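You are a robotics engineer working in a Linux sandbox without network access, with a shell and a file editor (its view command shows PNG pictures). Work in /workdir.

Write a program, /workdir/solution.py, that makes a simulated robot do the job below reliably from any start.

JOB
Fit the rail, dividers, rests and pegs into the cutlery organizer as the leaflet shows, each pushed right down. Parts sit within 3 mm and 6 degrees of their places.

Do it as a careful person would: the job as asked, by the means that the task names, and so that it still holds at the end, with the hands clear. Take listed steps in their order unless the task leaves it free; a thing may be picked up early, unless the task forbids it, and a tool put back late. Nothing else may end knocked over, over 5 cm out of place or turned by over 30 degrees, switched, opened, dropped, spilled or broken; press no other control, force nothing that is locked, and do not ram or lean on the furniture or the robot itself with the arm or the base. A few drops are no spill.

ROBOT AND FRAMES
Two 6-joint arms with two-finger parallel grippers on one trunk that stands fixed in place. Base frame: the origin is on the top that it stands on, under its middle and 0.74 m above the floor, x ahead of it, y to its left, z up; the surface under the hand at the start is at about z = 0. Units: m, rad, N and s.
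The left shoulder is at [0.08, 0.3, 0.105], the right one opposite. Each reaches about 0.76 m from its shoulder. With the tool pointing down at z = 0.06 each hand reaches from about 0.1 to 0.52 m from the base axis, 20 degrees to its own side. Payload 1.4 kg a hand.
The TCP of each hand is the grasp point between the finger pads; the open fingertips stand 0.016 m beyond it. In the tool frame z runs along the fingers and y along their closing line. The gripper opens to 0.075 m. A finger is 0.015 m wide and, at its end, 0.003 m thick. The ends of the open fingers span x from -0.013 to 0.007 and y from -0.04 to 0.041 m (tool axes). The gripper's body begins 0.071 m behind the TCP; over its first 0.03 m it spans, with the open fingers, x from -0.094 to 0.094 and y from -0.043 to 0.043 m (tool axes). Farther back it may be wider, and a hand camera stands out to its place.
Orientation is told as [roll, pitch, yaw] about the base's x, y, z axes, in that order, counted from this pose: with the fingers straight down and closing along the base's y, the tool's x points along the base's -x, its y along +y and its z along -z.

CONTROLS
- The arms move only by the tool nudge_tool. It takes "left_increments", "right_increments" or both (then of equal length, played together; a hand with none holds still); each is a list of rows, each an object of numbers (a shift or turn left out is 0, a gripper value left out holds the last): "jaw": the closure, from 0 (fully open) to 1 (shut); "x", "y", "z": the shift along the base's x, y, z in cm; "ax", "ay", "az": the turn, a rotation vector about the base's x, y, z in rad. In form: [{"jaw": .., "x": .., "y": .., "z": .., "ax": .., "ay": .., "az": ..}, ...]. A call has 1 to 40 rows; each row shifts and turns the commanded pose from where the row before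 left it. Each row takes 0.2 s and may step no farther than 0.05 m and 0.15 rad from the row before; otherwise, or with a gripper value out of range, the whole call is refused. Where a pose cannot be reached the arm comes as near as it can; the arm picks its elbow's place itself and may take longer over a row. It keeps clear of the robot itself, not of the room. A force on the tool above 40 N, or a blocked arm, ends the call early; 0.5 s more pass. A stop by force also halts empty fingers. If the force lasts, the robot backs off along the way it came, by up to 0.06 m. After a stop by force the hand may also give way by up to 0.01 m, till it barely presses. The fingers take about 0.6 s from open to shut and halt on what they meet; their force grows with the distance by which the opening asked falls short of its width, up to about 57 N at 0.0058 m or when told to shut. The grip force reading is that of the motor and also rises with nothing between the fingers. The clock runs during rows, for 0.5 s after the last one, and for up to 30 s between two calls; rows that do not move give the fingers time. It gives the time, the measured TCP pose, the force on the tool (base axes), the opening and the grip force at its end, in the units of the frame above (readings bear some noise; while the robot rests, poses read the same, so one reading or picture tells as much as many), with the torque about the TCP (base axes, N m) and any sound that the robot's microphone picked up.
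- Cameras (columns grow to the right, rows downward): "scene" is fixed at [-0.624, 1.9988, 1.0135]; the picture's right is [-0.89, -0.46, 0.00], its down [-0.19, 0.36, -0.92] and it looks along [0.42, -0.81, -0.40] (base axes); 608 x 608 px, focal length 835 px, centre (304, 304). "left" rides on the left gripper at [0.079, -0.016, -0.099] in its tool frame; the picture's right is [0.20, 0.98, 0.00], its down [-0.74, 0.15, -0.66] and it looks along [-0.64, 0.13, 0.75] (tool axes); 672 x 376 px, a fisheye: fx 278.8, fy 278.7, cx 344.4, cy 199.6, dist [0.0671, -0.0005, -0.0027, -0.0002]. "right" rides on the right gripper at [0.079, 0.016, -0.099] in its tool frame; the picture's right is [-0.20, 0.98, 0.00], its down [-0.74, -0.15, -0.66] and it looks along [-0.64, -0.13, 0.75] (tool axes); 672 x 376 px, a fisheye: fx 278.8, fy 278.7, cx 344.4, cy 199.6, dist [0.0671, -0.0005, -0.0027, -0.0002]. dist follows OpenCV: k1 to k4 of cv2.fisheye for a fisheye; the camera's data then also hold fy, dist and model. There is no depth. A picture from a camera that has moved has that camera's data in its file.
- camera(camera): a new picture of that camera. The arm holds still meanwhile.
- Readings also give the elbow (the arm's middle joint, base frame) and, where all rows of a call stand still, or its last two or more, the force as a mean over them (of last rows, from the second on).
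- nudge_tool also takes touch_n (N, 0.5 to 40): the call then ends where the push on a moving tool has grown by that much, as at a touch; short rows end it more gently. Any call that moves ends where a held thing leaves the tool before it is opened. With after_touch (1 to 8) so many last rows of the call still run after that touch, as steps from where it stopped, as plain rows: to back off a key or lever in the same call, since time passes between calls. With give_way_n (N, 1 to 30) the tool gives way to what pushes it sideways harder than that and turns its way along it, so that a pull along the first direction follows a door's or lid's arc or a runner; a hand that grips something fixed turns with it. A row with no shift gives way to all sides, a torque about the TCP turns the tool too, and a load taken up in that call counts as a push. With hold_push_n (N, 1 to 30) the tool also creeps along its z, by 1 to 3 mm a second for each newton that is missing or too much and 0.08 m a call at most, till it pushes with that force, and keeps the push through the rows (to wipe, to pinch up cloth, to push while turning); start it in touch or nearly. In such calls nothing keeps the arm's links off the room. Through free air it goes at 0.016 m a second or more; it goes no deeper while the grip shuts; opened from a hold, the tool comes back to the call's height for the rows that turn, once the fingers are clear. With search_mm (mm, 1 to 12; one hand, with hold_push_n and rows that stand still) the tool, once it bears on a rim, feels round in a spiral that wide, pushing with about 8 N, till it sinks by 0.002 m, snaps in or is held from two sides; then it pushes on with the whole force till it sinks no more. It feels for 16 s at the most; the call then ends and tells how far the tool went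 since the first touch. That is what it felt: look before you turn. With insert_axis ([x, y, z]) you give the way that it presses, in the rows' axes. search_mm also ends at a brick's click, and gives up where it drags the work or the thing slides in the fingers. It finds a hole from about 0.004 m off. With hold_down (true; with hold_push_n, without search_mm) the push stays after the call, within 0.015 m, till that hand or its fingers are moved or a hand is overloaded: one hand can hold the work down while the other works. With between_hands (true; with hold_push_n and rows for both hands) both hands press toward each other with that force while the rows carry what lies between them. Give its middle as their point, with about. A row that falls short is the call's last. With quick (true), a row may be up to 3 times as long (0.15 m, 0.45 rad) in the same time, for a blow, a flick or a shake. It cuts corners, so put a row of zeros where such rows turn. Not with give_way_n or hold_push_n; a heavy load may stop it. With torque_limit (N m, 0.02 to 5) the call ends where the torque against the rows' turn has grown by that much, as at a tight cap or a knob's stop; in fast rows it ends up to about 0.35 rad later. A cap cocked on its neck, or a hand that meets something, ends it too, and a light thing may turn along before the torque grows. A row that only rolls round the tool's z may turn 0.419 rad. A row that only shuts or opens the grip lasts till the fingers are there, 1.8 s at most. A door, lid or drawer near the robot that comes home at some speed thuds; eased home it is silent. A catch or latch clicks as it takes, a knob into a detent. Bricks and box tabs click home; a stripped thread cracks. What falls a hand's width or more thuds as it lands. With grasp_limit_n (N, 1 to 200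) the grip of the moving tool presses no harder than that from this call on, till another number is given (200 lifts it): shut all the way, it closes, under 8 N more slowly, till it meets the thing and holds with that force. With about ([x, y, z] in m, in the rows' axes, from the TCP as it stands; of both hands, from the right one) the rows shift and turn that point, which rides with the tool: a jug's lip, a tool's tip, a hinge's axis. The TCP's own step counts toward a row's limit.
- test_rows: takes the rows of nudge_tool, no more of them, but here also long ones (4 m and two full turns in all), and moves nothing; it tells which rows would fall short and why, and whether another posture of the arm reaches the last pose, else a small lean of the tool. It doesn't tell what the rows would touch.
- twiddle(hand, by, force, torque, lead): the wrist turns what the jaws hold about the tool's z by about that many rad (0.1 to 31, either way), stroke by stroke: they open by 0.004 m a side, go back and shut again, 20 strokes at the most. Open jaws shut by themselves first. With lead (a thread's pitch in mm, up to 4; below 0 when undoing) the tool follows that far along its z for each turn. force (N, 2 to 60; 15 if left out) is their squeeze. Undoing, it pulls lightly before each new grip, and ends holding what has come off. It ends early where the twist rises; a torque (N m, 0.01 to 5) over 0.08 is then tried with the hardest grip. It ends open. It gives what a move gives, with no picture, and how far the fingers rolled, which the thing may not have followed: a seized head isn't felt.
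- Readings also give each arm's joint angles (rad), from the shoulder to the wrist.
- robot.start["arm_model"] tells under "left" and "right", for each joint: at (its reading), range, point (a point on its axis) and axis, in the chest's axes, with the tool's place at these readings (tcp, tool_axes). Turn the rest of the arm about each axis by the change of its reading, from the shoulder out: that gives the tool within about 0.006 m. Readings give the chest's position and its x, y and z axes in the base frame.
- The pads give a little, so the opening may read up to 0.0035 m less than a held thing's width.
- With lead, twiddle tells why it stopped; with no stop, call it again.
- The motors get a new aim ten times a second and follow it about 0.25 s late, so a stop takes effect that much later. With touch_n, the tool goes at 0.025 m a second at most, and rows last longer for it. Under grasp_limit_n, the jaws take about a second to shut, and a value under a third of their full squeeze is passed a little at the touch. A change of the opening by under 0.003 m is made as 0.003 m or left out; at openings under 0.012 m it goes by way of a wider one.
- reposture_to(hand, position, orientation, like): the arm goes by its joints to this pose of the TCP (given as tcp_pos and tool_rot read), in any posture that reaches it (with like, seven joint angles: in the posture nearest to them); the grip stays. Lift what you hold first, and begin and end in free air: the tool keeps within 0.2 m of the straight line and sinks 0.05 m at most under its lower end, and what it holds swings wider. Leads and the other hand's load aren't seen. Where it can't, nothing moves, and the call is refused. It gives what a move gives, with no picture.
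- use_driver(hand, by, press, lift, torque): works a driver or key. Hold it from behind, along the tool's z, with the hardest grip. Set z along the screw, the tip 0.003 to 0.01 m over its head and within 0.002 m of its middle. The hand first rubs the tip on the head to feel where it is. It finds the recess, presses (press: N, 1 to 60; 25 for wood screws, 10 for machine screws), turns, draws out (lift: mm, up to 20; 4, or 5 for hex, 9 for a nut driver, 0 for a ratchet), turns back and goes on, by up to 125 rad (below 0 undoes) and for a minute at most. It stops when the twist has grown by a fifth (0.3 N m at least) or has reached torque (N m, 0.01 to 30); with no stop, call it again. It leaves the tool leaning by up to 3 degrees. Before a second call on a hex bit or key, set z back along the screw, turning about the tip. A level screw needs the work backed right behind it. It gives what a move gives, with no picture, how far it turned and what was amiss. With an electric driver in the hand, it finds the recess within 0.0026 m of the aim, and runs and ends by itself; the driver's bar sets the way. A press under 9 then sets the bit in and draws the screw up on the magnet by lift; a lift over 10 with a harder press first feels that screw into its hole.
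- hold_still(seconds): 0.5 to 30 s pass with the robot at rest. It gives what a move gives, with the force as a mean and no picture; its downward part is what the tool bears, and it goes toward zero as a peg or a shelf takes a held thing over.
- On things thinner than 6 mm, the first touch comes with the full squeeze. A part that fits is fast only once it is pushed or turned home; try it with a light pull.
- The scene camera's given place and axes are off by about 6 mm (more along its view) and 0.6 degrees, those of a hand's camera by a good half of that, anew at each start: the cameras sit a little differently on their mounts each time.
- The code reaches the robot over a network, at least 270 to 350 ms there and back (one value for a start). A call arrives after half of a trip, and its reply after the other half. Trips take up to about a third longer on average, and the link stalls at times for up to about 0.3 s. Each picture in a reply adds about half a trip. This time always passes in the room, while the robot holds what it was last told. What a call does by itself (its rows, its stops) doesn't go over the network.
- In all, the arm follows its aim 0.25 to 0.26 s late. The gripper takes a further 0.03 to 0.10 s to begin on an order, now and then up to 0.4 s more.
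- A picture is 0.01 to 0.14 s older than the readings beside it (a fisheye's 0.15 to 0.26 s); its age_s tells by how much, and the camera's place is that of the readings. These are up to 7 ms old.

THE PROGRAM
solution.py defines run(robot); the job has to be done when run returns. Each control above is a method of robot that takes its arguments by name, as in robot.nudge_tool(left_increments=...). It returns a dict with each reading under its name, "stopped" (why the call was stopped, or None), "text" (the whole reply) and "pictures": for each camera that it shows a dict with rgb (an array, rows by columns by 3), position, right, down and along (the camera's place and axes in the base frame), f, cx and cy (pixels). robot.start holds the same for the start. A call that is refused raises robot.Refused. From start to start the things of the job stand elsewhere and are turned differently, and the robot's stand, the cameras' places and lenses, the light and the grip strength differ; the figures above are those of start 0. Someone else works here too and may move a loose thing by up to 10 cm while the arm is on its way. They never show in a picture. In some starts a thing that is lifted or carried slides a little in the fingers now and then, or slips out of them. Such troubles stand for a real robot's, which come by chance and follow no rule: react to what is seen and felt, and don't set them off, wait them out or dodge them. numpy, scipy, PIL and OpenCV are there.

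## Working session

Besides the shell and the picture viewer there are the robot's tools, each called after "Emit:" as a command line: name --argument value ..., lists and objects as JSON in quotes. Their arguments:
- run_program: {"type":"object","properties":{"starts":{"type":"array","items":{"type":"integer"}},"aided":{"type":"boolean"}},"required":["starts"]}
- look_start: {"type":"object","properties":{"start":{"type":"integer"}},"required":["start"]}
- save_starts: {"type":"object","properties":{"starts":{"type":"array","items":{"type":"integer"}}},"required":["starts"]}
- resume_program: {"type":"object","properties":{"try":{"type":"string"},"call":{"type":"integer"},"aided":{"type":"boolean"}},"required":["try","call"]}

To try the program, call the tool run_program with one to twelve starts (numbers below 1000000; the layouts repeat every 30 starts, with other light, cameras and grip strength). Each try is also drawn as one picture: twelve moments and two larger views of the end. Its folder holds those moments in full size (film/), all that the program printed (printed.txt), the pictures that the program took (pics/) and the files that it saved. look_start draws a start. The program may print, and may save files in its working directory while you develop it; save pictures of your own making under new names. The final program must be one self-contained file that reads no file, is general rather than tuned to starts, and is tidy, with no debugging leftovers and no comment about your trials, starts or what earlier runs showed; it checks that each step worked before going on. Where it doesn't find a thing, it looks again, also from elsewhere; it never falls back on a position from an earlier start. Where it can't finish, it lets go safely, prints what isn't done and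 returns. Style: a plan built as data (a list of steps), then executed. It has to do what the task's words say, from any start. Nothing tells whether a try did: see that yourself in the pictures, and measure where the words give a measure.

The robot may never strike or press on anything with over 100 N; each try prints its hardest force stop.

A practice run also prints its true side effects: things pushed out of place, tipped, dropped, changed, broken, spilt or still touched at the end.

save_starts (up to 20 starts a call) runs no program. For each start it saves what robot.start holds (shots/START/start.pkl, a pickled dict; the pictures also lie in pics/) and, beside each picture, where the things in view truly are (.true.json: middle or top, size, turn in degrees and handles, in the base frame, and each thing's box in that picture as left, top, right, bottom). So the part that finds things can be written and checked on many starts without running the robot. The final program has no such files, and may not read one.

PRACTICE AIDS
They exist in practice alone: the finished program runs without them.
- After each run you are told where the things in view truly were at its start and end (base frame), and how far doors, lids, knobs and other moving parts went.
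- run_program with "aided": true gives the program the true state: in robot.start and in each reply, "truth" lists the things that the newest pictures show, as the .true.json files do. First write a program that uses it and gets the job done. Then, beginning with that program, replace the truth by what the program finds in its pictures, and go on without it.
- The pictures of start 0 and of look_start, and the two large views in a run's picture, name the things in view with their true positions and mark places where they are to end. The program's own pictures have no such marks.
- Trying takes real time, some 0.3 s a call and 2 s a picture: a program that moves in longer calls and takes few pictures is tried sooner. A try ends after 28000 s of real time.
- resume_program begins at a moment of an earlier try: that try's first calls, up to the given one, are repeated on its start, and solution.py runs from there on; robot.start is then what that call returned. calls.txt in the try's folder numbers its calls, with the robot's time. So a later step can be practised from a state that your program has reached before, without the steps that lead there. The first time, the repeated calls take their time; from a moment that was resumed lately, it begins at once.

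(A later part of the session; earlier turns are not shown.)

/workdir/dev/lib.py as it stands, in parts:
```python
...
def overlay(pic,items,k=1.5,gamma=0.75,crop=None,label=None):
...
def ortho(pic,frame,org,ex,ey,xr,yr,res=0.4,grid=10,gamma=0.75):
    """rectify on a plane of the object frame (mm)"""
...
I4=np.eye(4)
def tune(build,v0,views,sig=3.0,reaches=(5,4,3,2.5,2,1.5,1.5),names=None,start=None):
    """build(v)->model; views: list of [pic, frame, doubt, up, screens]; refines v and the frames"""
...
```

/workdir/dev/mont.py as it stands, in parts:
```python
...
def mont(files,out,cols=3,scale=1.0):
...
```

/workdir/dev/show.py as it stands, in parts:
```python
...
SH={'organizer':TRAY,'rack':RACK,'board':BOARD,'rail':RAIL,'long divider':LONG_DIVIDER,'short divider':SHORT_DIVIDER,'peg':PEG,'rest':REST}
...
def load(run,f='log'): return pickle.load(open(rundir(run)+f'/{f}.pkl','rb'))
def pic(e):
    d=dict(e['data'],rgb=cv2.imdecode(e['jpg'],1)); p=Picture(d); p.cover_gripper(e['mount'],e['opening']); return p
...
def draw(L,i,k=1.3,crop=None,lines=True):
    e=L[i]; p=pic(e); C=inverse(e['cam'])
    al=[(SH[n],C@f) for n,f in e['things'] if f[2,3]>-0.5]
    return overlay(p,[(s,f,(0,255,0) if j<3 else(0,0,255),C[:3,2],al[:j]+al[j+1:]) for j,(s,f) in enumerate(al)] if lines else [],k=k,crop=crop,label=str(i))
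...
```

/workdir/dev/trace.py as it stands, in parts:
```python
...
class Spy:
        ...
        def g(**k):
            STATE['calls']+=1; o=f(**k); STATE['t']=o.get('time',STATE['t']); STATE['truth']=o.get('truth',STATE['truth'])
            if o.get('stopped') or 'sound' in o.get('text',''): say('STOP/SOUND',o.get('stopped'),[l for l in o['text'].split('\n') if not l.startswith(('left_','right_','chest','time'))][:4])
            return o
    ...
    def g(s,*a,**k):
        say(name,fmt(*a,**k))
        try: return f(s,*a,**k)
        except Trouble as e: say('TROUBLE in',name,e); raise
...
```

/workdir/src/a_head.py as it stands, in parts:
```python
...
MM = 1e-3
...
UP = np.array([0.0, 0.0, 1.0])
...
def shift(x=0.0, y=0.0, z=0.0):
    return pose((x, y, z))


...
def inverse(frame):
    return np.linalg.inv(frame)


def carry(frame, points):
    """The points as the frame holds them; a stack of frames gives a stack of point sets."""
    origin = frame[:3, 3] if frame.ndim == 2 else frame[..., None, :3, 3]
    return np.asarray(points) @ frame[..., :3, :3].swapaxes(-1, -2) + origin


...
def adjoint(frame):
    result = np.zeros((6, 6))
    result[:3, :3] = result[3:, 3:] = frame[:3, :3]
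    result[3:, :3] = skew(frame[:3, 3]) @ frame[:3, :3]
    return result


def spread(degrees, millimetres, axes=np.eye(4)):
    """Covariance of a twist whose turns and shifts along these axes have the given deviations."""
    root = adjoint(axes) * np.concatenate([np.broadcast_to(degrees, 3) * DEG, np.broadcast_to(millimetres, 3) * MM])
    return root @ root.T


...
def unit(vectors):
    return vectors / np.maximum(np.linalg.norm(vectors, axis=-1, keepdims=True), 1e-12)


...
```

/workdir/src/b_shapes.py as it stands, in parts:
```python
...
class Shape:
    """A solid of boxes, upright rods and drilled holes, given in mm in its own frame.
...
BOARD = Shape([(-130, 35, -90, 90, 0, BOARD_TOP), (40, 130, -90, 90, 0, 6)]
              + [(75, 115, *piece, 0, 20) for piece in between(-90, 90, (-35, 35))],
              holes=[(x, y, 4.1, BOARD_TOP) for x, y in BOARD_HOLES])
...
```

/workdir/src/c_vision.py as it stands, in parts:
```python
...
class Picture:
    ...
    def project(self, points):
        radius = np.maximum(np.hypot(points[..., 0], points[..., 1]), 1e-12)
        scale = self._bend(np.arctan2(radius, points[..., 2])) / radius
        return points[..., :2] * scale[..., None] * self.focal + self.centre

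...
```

View /workdir/pics/a.png

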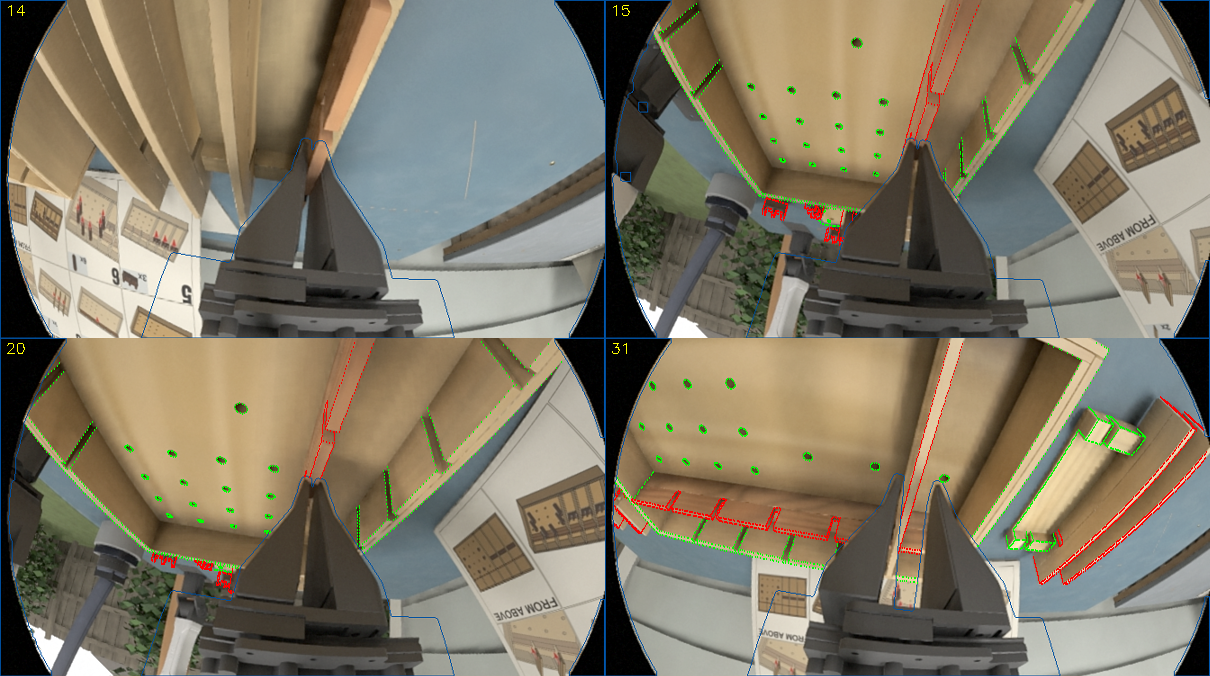

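```bash
cd /workdir/dev; sed -n 28,40p ../runs/011_start9/calls.txt | cut -c1-260; cat > q.py <<'E'
from show import *
M=load('011_9','moves')
for m in M:
    if 28<=m['call']<=50: print(m['call'],m['hand'],len(m['path']),m['force'],m['opening'],m['load'],np.round(np.degrees(m['aim']-m['joints']),2))
E
python3 q.py; head -c 1500 ../runs/011_start9/printed.txt | head -5; tail -30 ../runs/011_start9/printed.txt | cut -c1-200; ls ../runs/011_start9/film
```

```text
28 101.3 s nudge_tool
29 105.6 s nudge_tool
30 105.9 s camera
31 108.4 s nudge_tool
32 109.9 s nudge_tool
33 111.2 s nudge_tool
34 111.6 s camera
35 113.9 s nudge_tool
36 121.9 s nudge_tool
37 122.3 s camera
38 124.1 s nudge_tool
39 124.4 s camera
40 126.2 s nudge_tool
28 right 16 [-0.5  1.3 -2.3] 0.0136 None [-0.11  0.    0.62 -0.7  -0.1   0.4 ]
29 left 10 [-3.1 -4.3 -2.3] 0.0197 None [-0.12 -0.15  0.48 -0.22 -0.25 -0.25]
31 left 4 [0.5 1.8 0.7] 0.0197 None [-0.05  0.2  -0.17 -0.07 -0.27 -0.21]
32 left 1 [-2.8 -4.  -1.2] 0.0197 None [ 0.03  0.4  -0.25  0.04 -0.3  -0.12]
33 left 0 [1.4 2.7 2.6] 0.0054 None [-0.14  0.4  -0.36  0.15 -0.19 -0.12]
35 left 4 [ 0.5 -1.4 -2.9] 0.0048 rail [-0.19  0.51 -1.14  0.62 -0.17 -0.13]
36 left 25 [-3.   0.3 -1.7] 0.0048 rail [ 0.13  0.08 -0.35  0.22 -0.64  0.13]
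38 left 1 [-2.5 -1.9 -1.4] 0.0048 rail [ 0.05  0.08 -0.27  0.31 -0.38 -0.05]
40 left 1 [-1.4 -0.2 -1.3] 0.0048 rail [ 0.12  0.12 -0.21  0.42 -0.29 -0.4 ]
42 left 1 [-0.4 -0.2 -1.6] 0.0048 rail [ 0.16  0.27 -0.3   0.52 -0.51 -0.28]
44 left 24 [1.1 0.2 1. ] 0.0048 rail [ 0.29  0.   -0.1   0.02 -0.36 -0.07]
46 left 3 [3.5 1.2 7.8] 0.0048 rail [-0.07  0.11  0.55 -0.55  0.01  0.2 ]
48 left 4 [ 1.3 -0.2  4.4] 0.0048 rail [ 0.04  0.2   0.03 -0.06  0.01  0.2 ]
49 left 0 [1.9 0.7 1.7] 0.0197 rail [ 0.16  0.2  -0.31  0.17  0.01  0.2 ]
50 left 4 [-1.2 -0.3 -1.2] 0.0197 None [ 0.37 -0.06  0.01  0.37  0.   -0.35]
[4 t15 p2]    footprint organizer 1.98 [295. 295.] -93
[4 t15 p2]    footprint rack 3.29 [315. 620.] 0
[4 t15 p2]    footprint board 1.98 [295. 390.] -3
[7 t31 p3]    footprint organizer 1.76 [280. 300.] 81
[7 t31 p3]    footprint rack 1.09 [255.   0.] 147
    ~~~~~~~~~^^^^^^^^^^^^^^^^^^^^^^^^^^^^^^^^^^^^^^^^^^^^^^^^^^^^^^^^^^^^^^^
  File "solution.py", line 1381, in line
    hand.play(list(path + 0.85 * (hand.aim - hand.joints)), pace=pace, pause=2, **options)
    ~~~~~~~~~^^^^^^^^^^^^^^^^^^^^^^^^^^^^^^^^^^^^^^^^^^^^^^^^^^^^^^^^^^^^^^^^^^^^^^^^^^^^^
  File "solution.py", line 1588, in play
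    try: _play(s,path,**k)
         ~~~~~^^^^^^^^^^^^
  File "solution.py", line 755, in play
    raise Trouble(f"the {self.name} arm was stopped: {reply['stopped'] or 'out of reach'}")
<run_path>.Trouble: the left arm was stopped: stopped in row 5 (left hand): the force on the tool passed its limit at 51 N (the readings are from after the stop); the commanded pose is now the measure

END organizer [276.6 289.8  29.6] yaw -95.4 tilt 0.2
END rack [307.5 619.7  10. ] yaw -0.7 tilt 0.1
END board [301.9 -24.1  10. ] yaw -0.6 tilt 0.1
END rail [338.1 283.5  37.1] yaw -95.5 tilt 0.2
END long divider [287.8 412.2  32.1] yaw -5.5 tilt 1.1
END long divider [282.4 354.6  31.5] yaw -5.5 tilt 1.1
END long divider [276.7 296.6  30.5] yaw -5.6 tilt 1.4
END short divider [354.2 163.5  52.8] yaw -5.3 tilt 1.0
END short divider [361.2 224.7  30.2] yaw -5.2 tilt 2.1
END peg [256.3 -78.6  48.5] yaw -0.6 tilt 0.1
END peg [256.8 -23.6  48.4] yaw -0.6 tilt 0.1
END peg [257.4  31.4  48.3] yaw -0.6 tilt 0.1
END peg [311.3 -79.2  48.5] yaw -0.6 tilt 0.1
END peg [311.8 -24.2  48.5] yaw -0.6 tilt 0.1
END peg [312.4  30.8  48.4] yaw -0.6 tilt 0.1
END rest [197.9  36.8  30.9] yaw 89.5 tilt 0.1
END rest [ 90.9 -29.8  24.9] yaw 157.7 tilt 0.0
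END rest [ 195.5 -173.2   24.9] yaw 151.3 tilt 0.0
cpu 30 pictures 70 calls 165 t 368.0
00_0s.png
01_24s.png
02_45s.png
03_73s.png
04_96s.png
05_122s.png
06_144s.png
07_174s.png
08_212s.png
09_266s.png
10_320s.png
11_368s.png
```

```bash
cd /workdir/dev; COLS=1 python3 show.py 011_9 1.7 49 49r; grep -n "touch_n\|search_mm" *.py | cut -c1-200
```

```text
70
x2.py:25:            h.play(pause=3,hold_push_n=8,search_mm=5,insert_axis=[0,0,-1]); print(time.time()-t,[l for l in h.reply['text'].split('\n') if not l.startswith(('left_','right_','chest'))]); repo
```

View /workdir/pics/a.png

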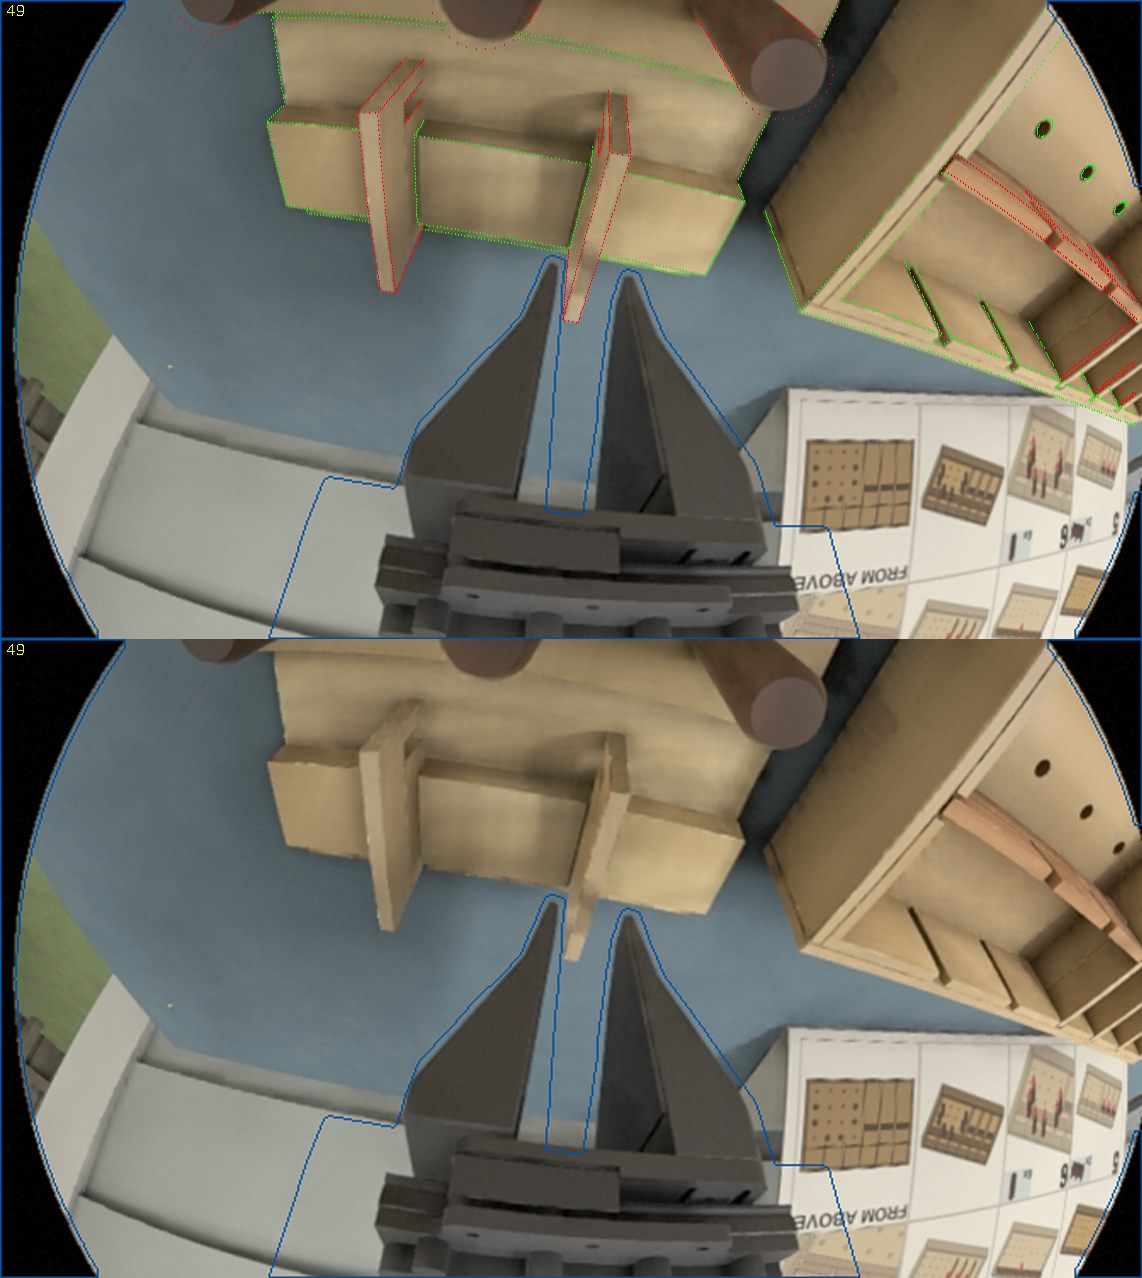

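```bash
cd /workdir/dev; cat > q.py <<'E'
from show import *
L=load('011_9')
print([t for t in L[49]['truth'] if 'peg' in t['name']][:2])
print([t for t in L[49]['truth'] if 'peg' not in t['name']])
ims=[]
for i in (7,8,9,10,11,12,48,61):
    e=L[i]; p=pic(e); C=inverse(e['cam'])
    c=p.project(carry(C,np.mean([f[:3,3] for n,f in e['things'] if n=='peg'],0)+(0,0,0.03)))
    x=int(np.clip(c[0]-100,0,472)); y=int(np.clip(c[1]-65,0,246))
    ims.append(draw(L,i,2,(x,y,x+200,y+130)))
mont(ims,'/workdir/pics/a.png',3)
E
python3 q.py
```

```text
[{'name': 'dish peg', 'centre': [0.26, 0.035, 0.043], 'size': [0.018, 0.018, 0.076], 'yaw': -90.0, 'tilt': 0, 'foot_top_z': [0.006, 0.081]}, {'name': 'dish peg', 'centre': [0.26, -0.02, 0.043], 'size': [0.018, 0.018, 0.076], 'yaw': -90.0, 'tilt': 0, 'foot_top_z': [0.006, 0.081]}]
[{'name': 'cutlery organizer', 'centre': [0.279, 0.29, 0.03], 'size': [0.382, 0.262, 0.059], 'yaw': -95.0, 'tilt': 0, 'foot_top_z': [0.0, 0.059]}, {'name': 'cross rail', 'centre': [0.341, 0.285, 0.037], 'size': [0.368, 0.006, 0.044], 'yaw': -95.0, 'tilt': 0, 'foot_top_z': [0.015, 0.059]}, {'name': 'long divider', 'centre': [0.279, 0.296, 0.037], 'size': [0.248, 0.006, 0.044], 'yaw': -4.0, 'tilt': 0, 'foot_top_z': [0.015, 0.059]}, {'name': 'long divider', 'centre': [0.285, 0.355, 0.037], 'size': [0.248, 0.006, 0.044], 'yaw': -5.0, 'tilt': 0, 'foot_top_z': [0.015, 0.059]}, {'name': 'long divider', 'centre': [0.288, 0.412, 0.037], 'size': [0.248, 0.006, 0.044], 'yaw': -4.0, 'tilt': 0, 'foot_top_z': [0.015, 0.059]}, {'name': 'short divider', 'centre': [0.393, 0.015, 0.028], 'size': [0.073, 0.006, 0.044], 'yaw': 0.0, 'tilt': 0, 'foot_top_z': [0.006, 0.05]}, {'name': 'short divider', 'centre': [0.393, -0.055, 0.028], 'size': [0.073, 0.006, 0.044], 'yaw': 0.0, 'tilt':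 0, 'foot_top_z': [0.006, 0.05]}, {'name': 'cutlery rest', 'centre': [0.2, 0.04, 0.025], 'size': [0.046, 0.018, 0.04], 'yaw': -90.0, 'tilt': 0, 'foot_top_z': [0.006, 0.045]}, {'name': 'cutlery rest', 'centre': [0.093, -0.027, 0.02], 'size': [0.046, 0.018, 0.04], 'yaw': 159.0, 'tilt': 0, 'foot_top_z': [0.0, 0.04]}, {'name': 'cutlery rest', 'centre': [0.202, -0.169, 0.02], 'size': [0.046, 0.018, 0.04], 'yaw': -28.0, 'tilt': 0, 'foot_top_z': [0.0, 0.04]}]
```

View /workdir/pics/a.png

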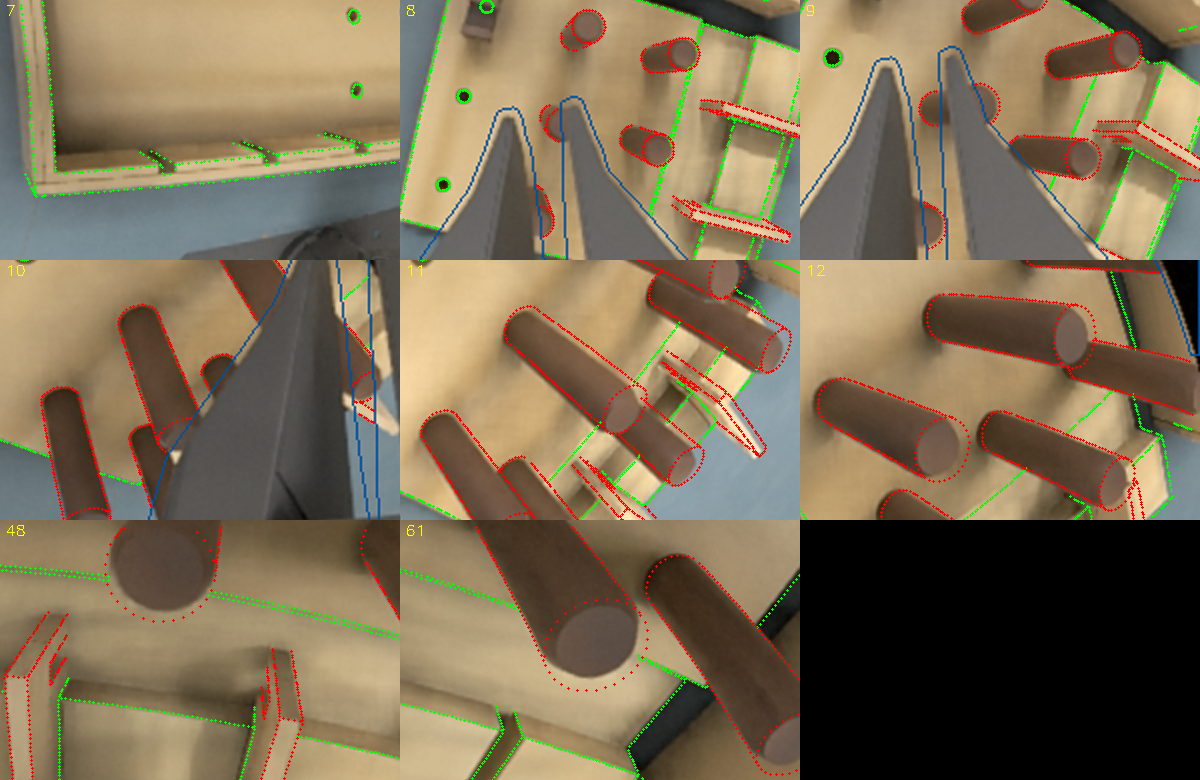

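```bash
cd /workdir/dev; cat > q.py <<'E'
from show import *
L=load('011_9')
ims=[]
for i,k in ((12,9),(12,10),(11,10),(11,13),(61,12),(61,13),(10,10),(49,14)):
    e=L[i]; p=pic(e); C=inverse(e['cam']); f=e['things'][k][1]
    eye=(inverse(f)@e['cam'])[:3,3]; ex=unit(np.cross(UP,eye))
    ims.append(ortho(p,C@f,(0,0,0),ex,(0,0,1),(-18,18),(-20,85),res=0.125,grid=5))
mont(ims,'/workdir/pics/a.png',4 if 0 else 8)
im=cv2.imread('/workdir/pics/a.png'); cv2.imwrite('/workdir/pics/a.png',cv2.resize(im,None,fx=0.7,fy=0.7,interpolation=cv2.INTER_AREA))
E
python3 q.py
```

```text
(no output)
```

View /workdir/pics/a.png

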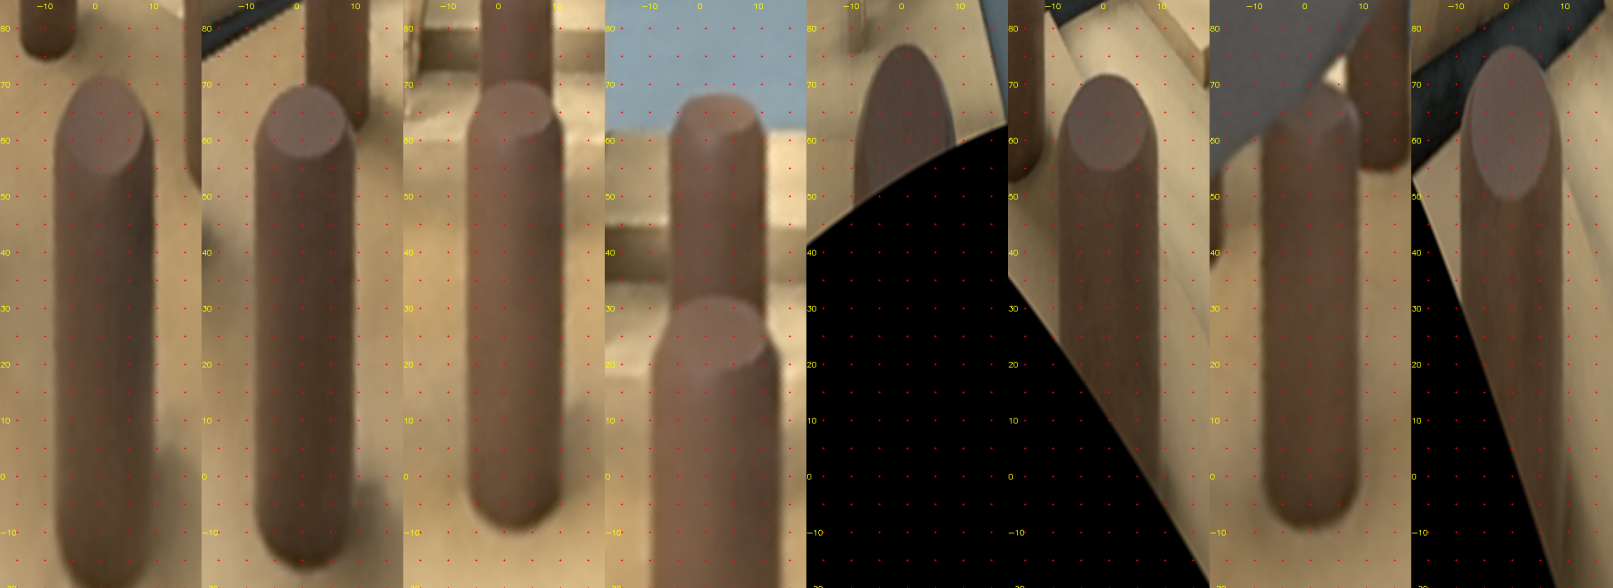

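```bash
cd /workdir/dev; cat > q.py <<'E'
from show import *
views=[]
for run,idx in (('011_9',(8,9,10,11,12,48,49,50,61,62)),('010_1',None),('010_12',None)):
    L=load(run)
    for i in idx or range(len(L)):
        e=L[i]; p=pic(e); C=inverse(e['cam']); f=e['things'][2][1]
        if f[2,3]<-0.5 or not any(x['thing']==2 and x['support']>0.5 for x in e['fits']): continue
        fr=C@f; D=adjoint(fr)@spread(1,4)@adjoint(fr).T
        views.append([p,fr,D,C[:3,2],[(SH[n],C@g) for n,g in e['things'] if n in('organizer','rest','short divider') and g[2,3]>-0.5]])
print(len(views))
def build(v):
    P=Shape(rods=[(0,0,v[0],0,v[1]),(0,0,v[2],v[1]-1,v[3])],tone='walnut')
    return [(BOARD,I4)]+[(P,shift(x*MM,y*MM,0.016)) for x in (v[4],v[5]) for y in (-v[6],0,v[6])]
v=tune(build,np.array([8.9,61,7,65,-45,10,55.]),views,names='r h0 r1 h1 xa xb y'.split())
ims=[overlay(w[0],[(build(v),w[1],(0,0,255),w[3],w[4])],k=1) for w in views[3:9]]
mont(ims,'/workdir/pics/a.png',2)
E
python3 q.py
```

```text
13
support [0.58 0.59 0.71 0.79]
r=8.88(0.01) h0=61.68(0.09) r1=6.97(0.01) h1=65.78(0.06) xa=-44.76(0.05) xb=10.12(0.04) y=54.86(0.03)
```

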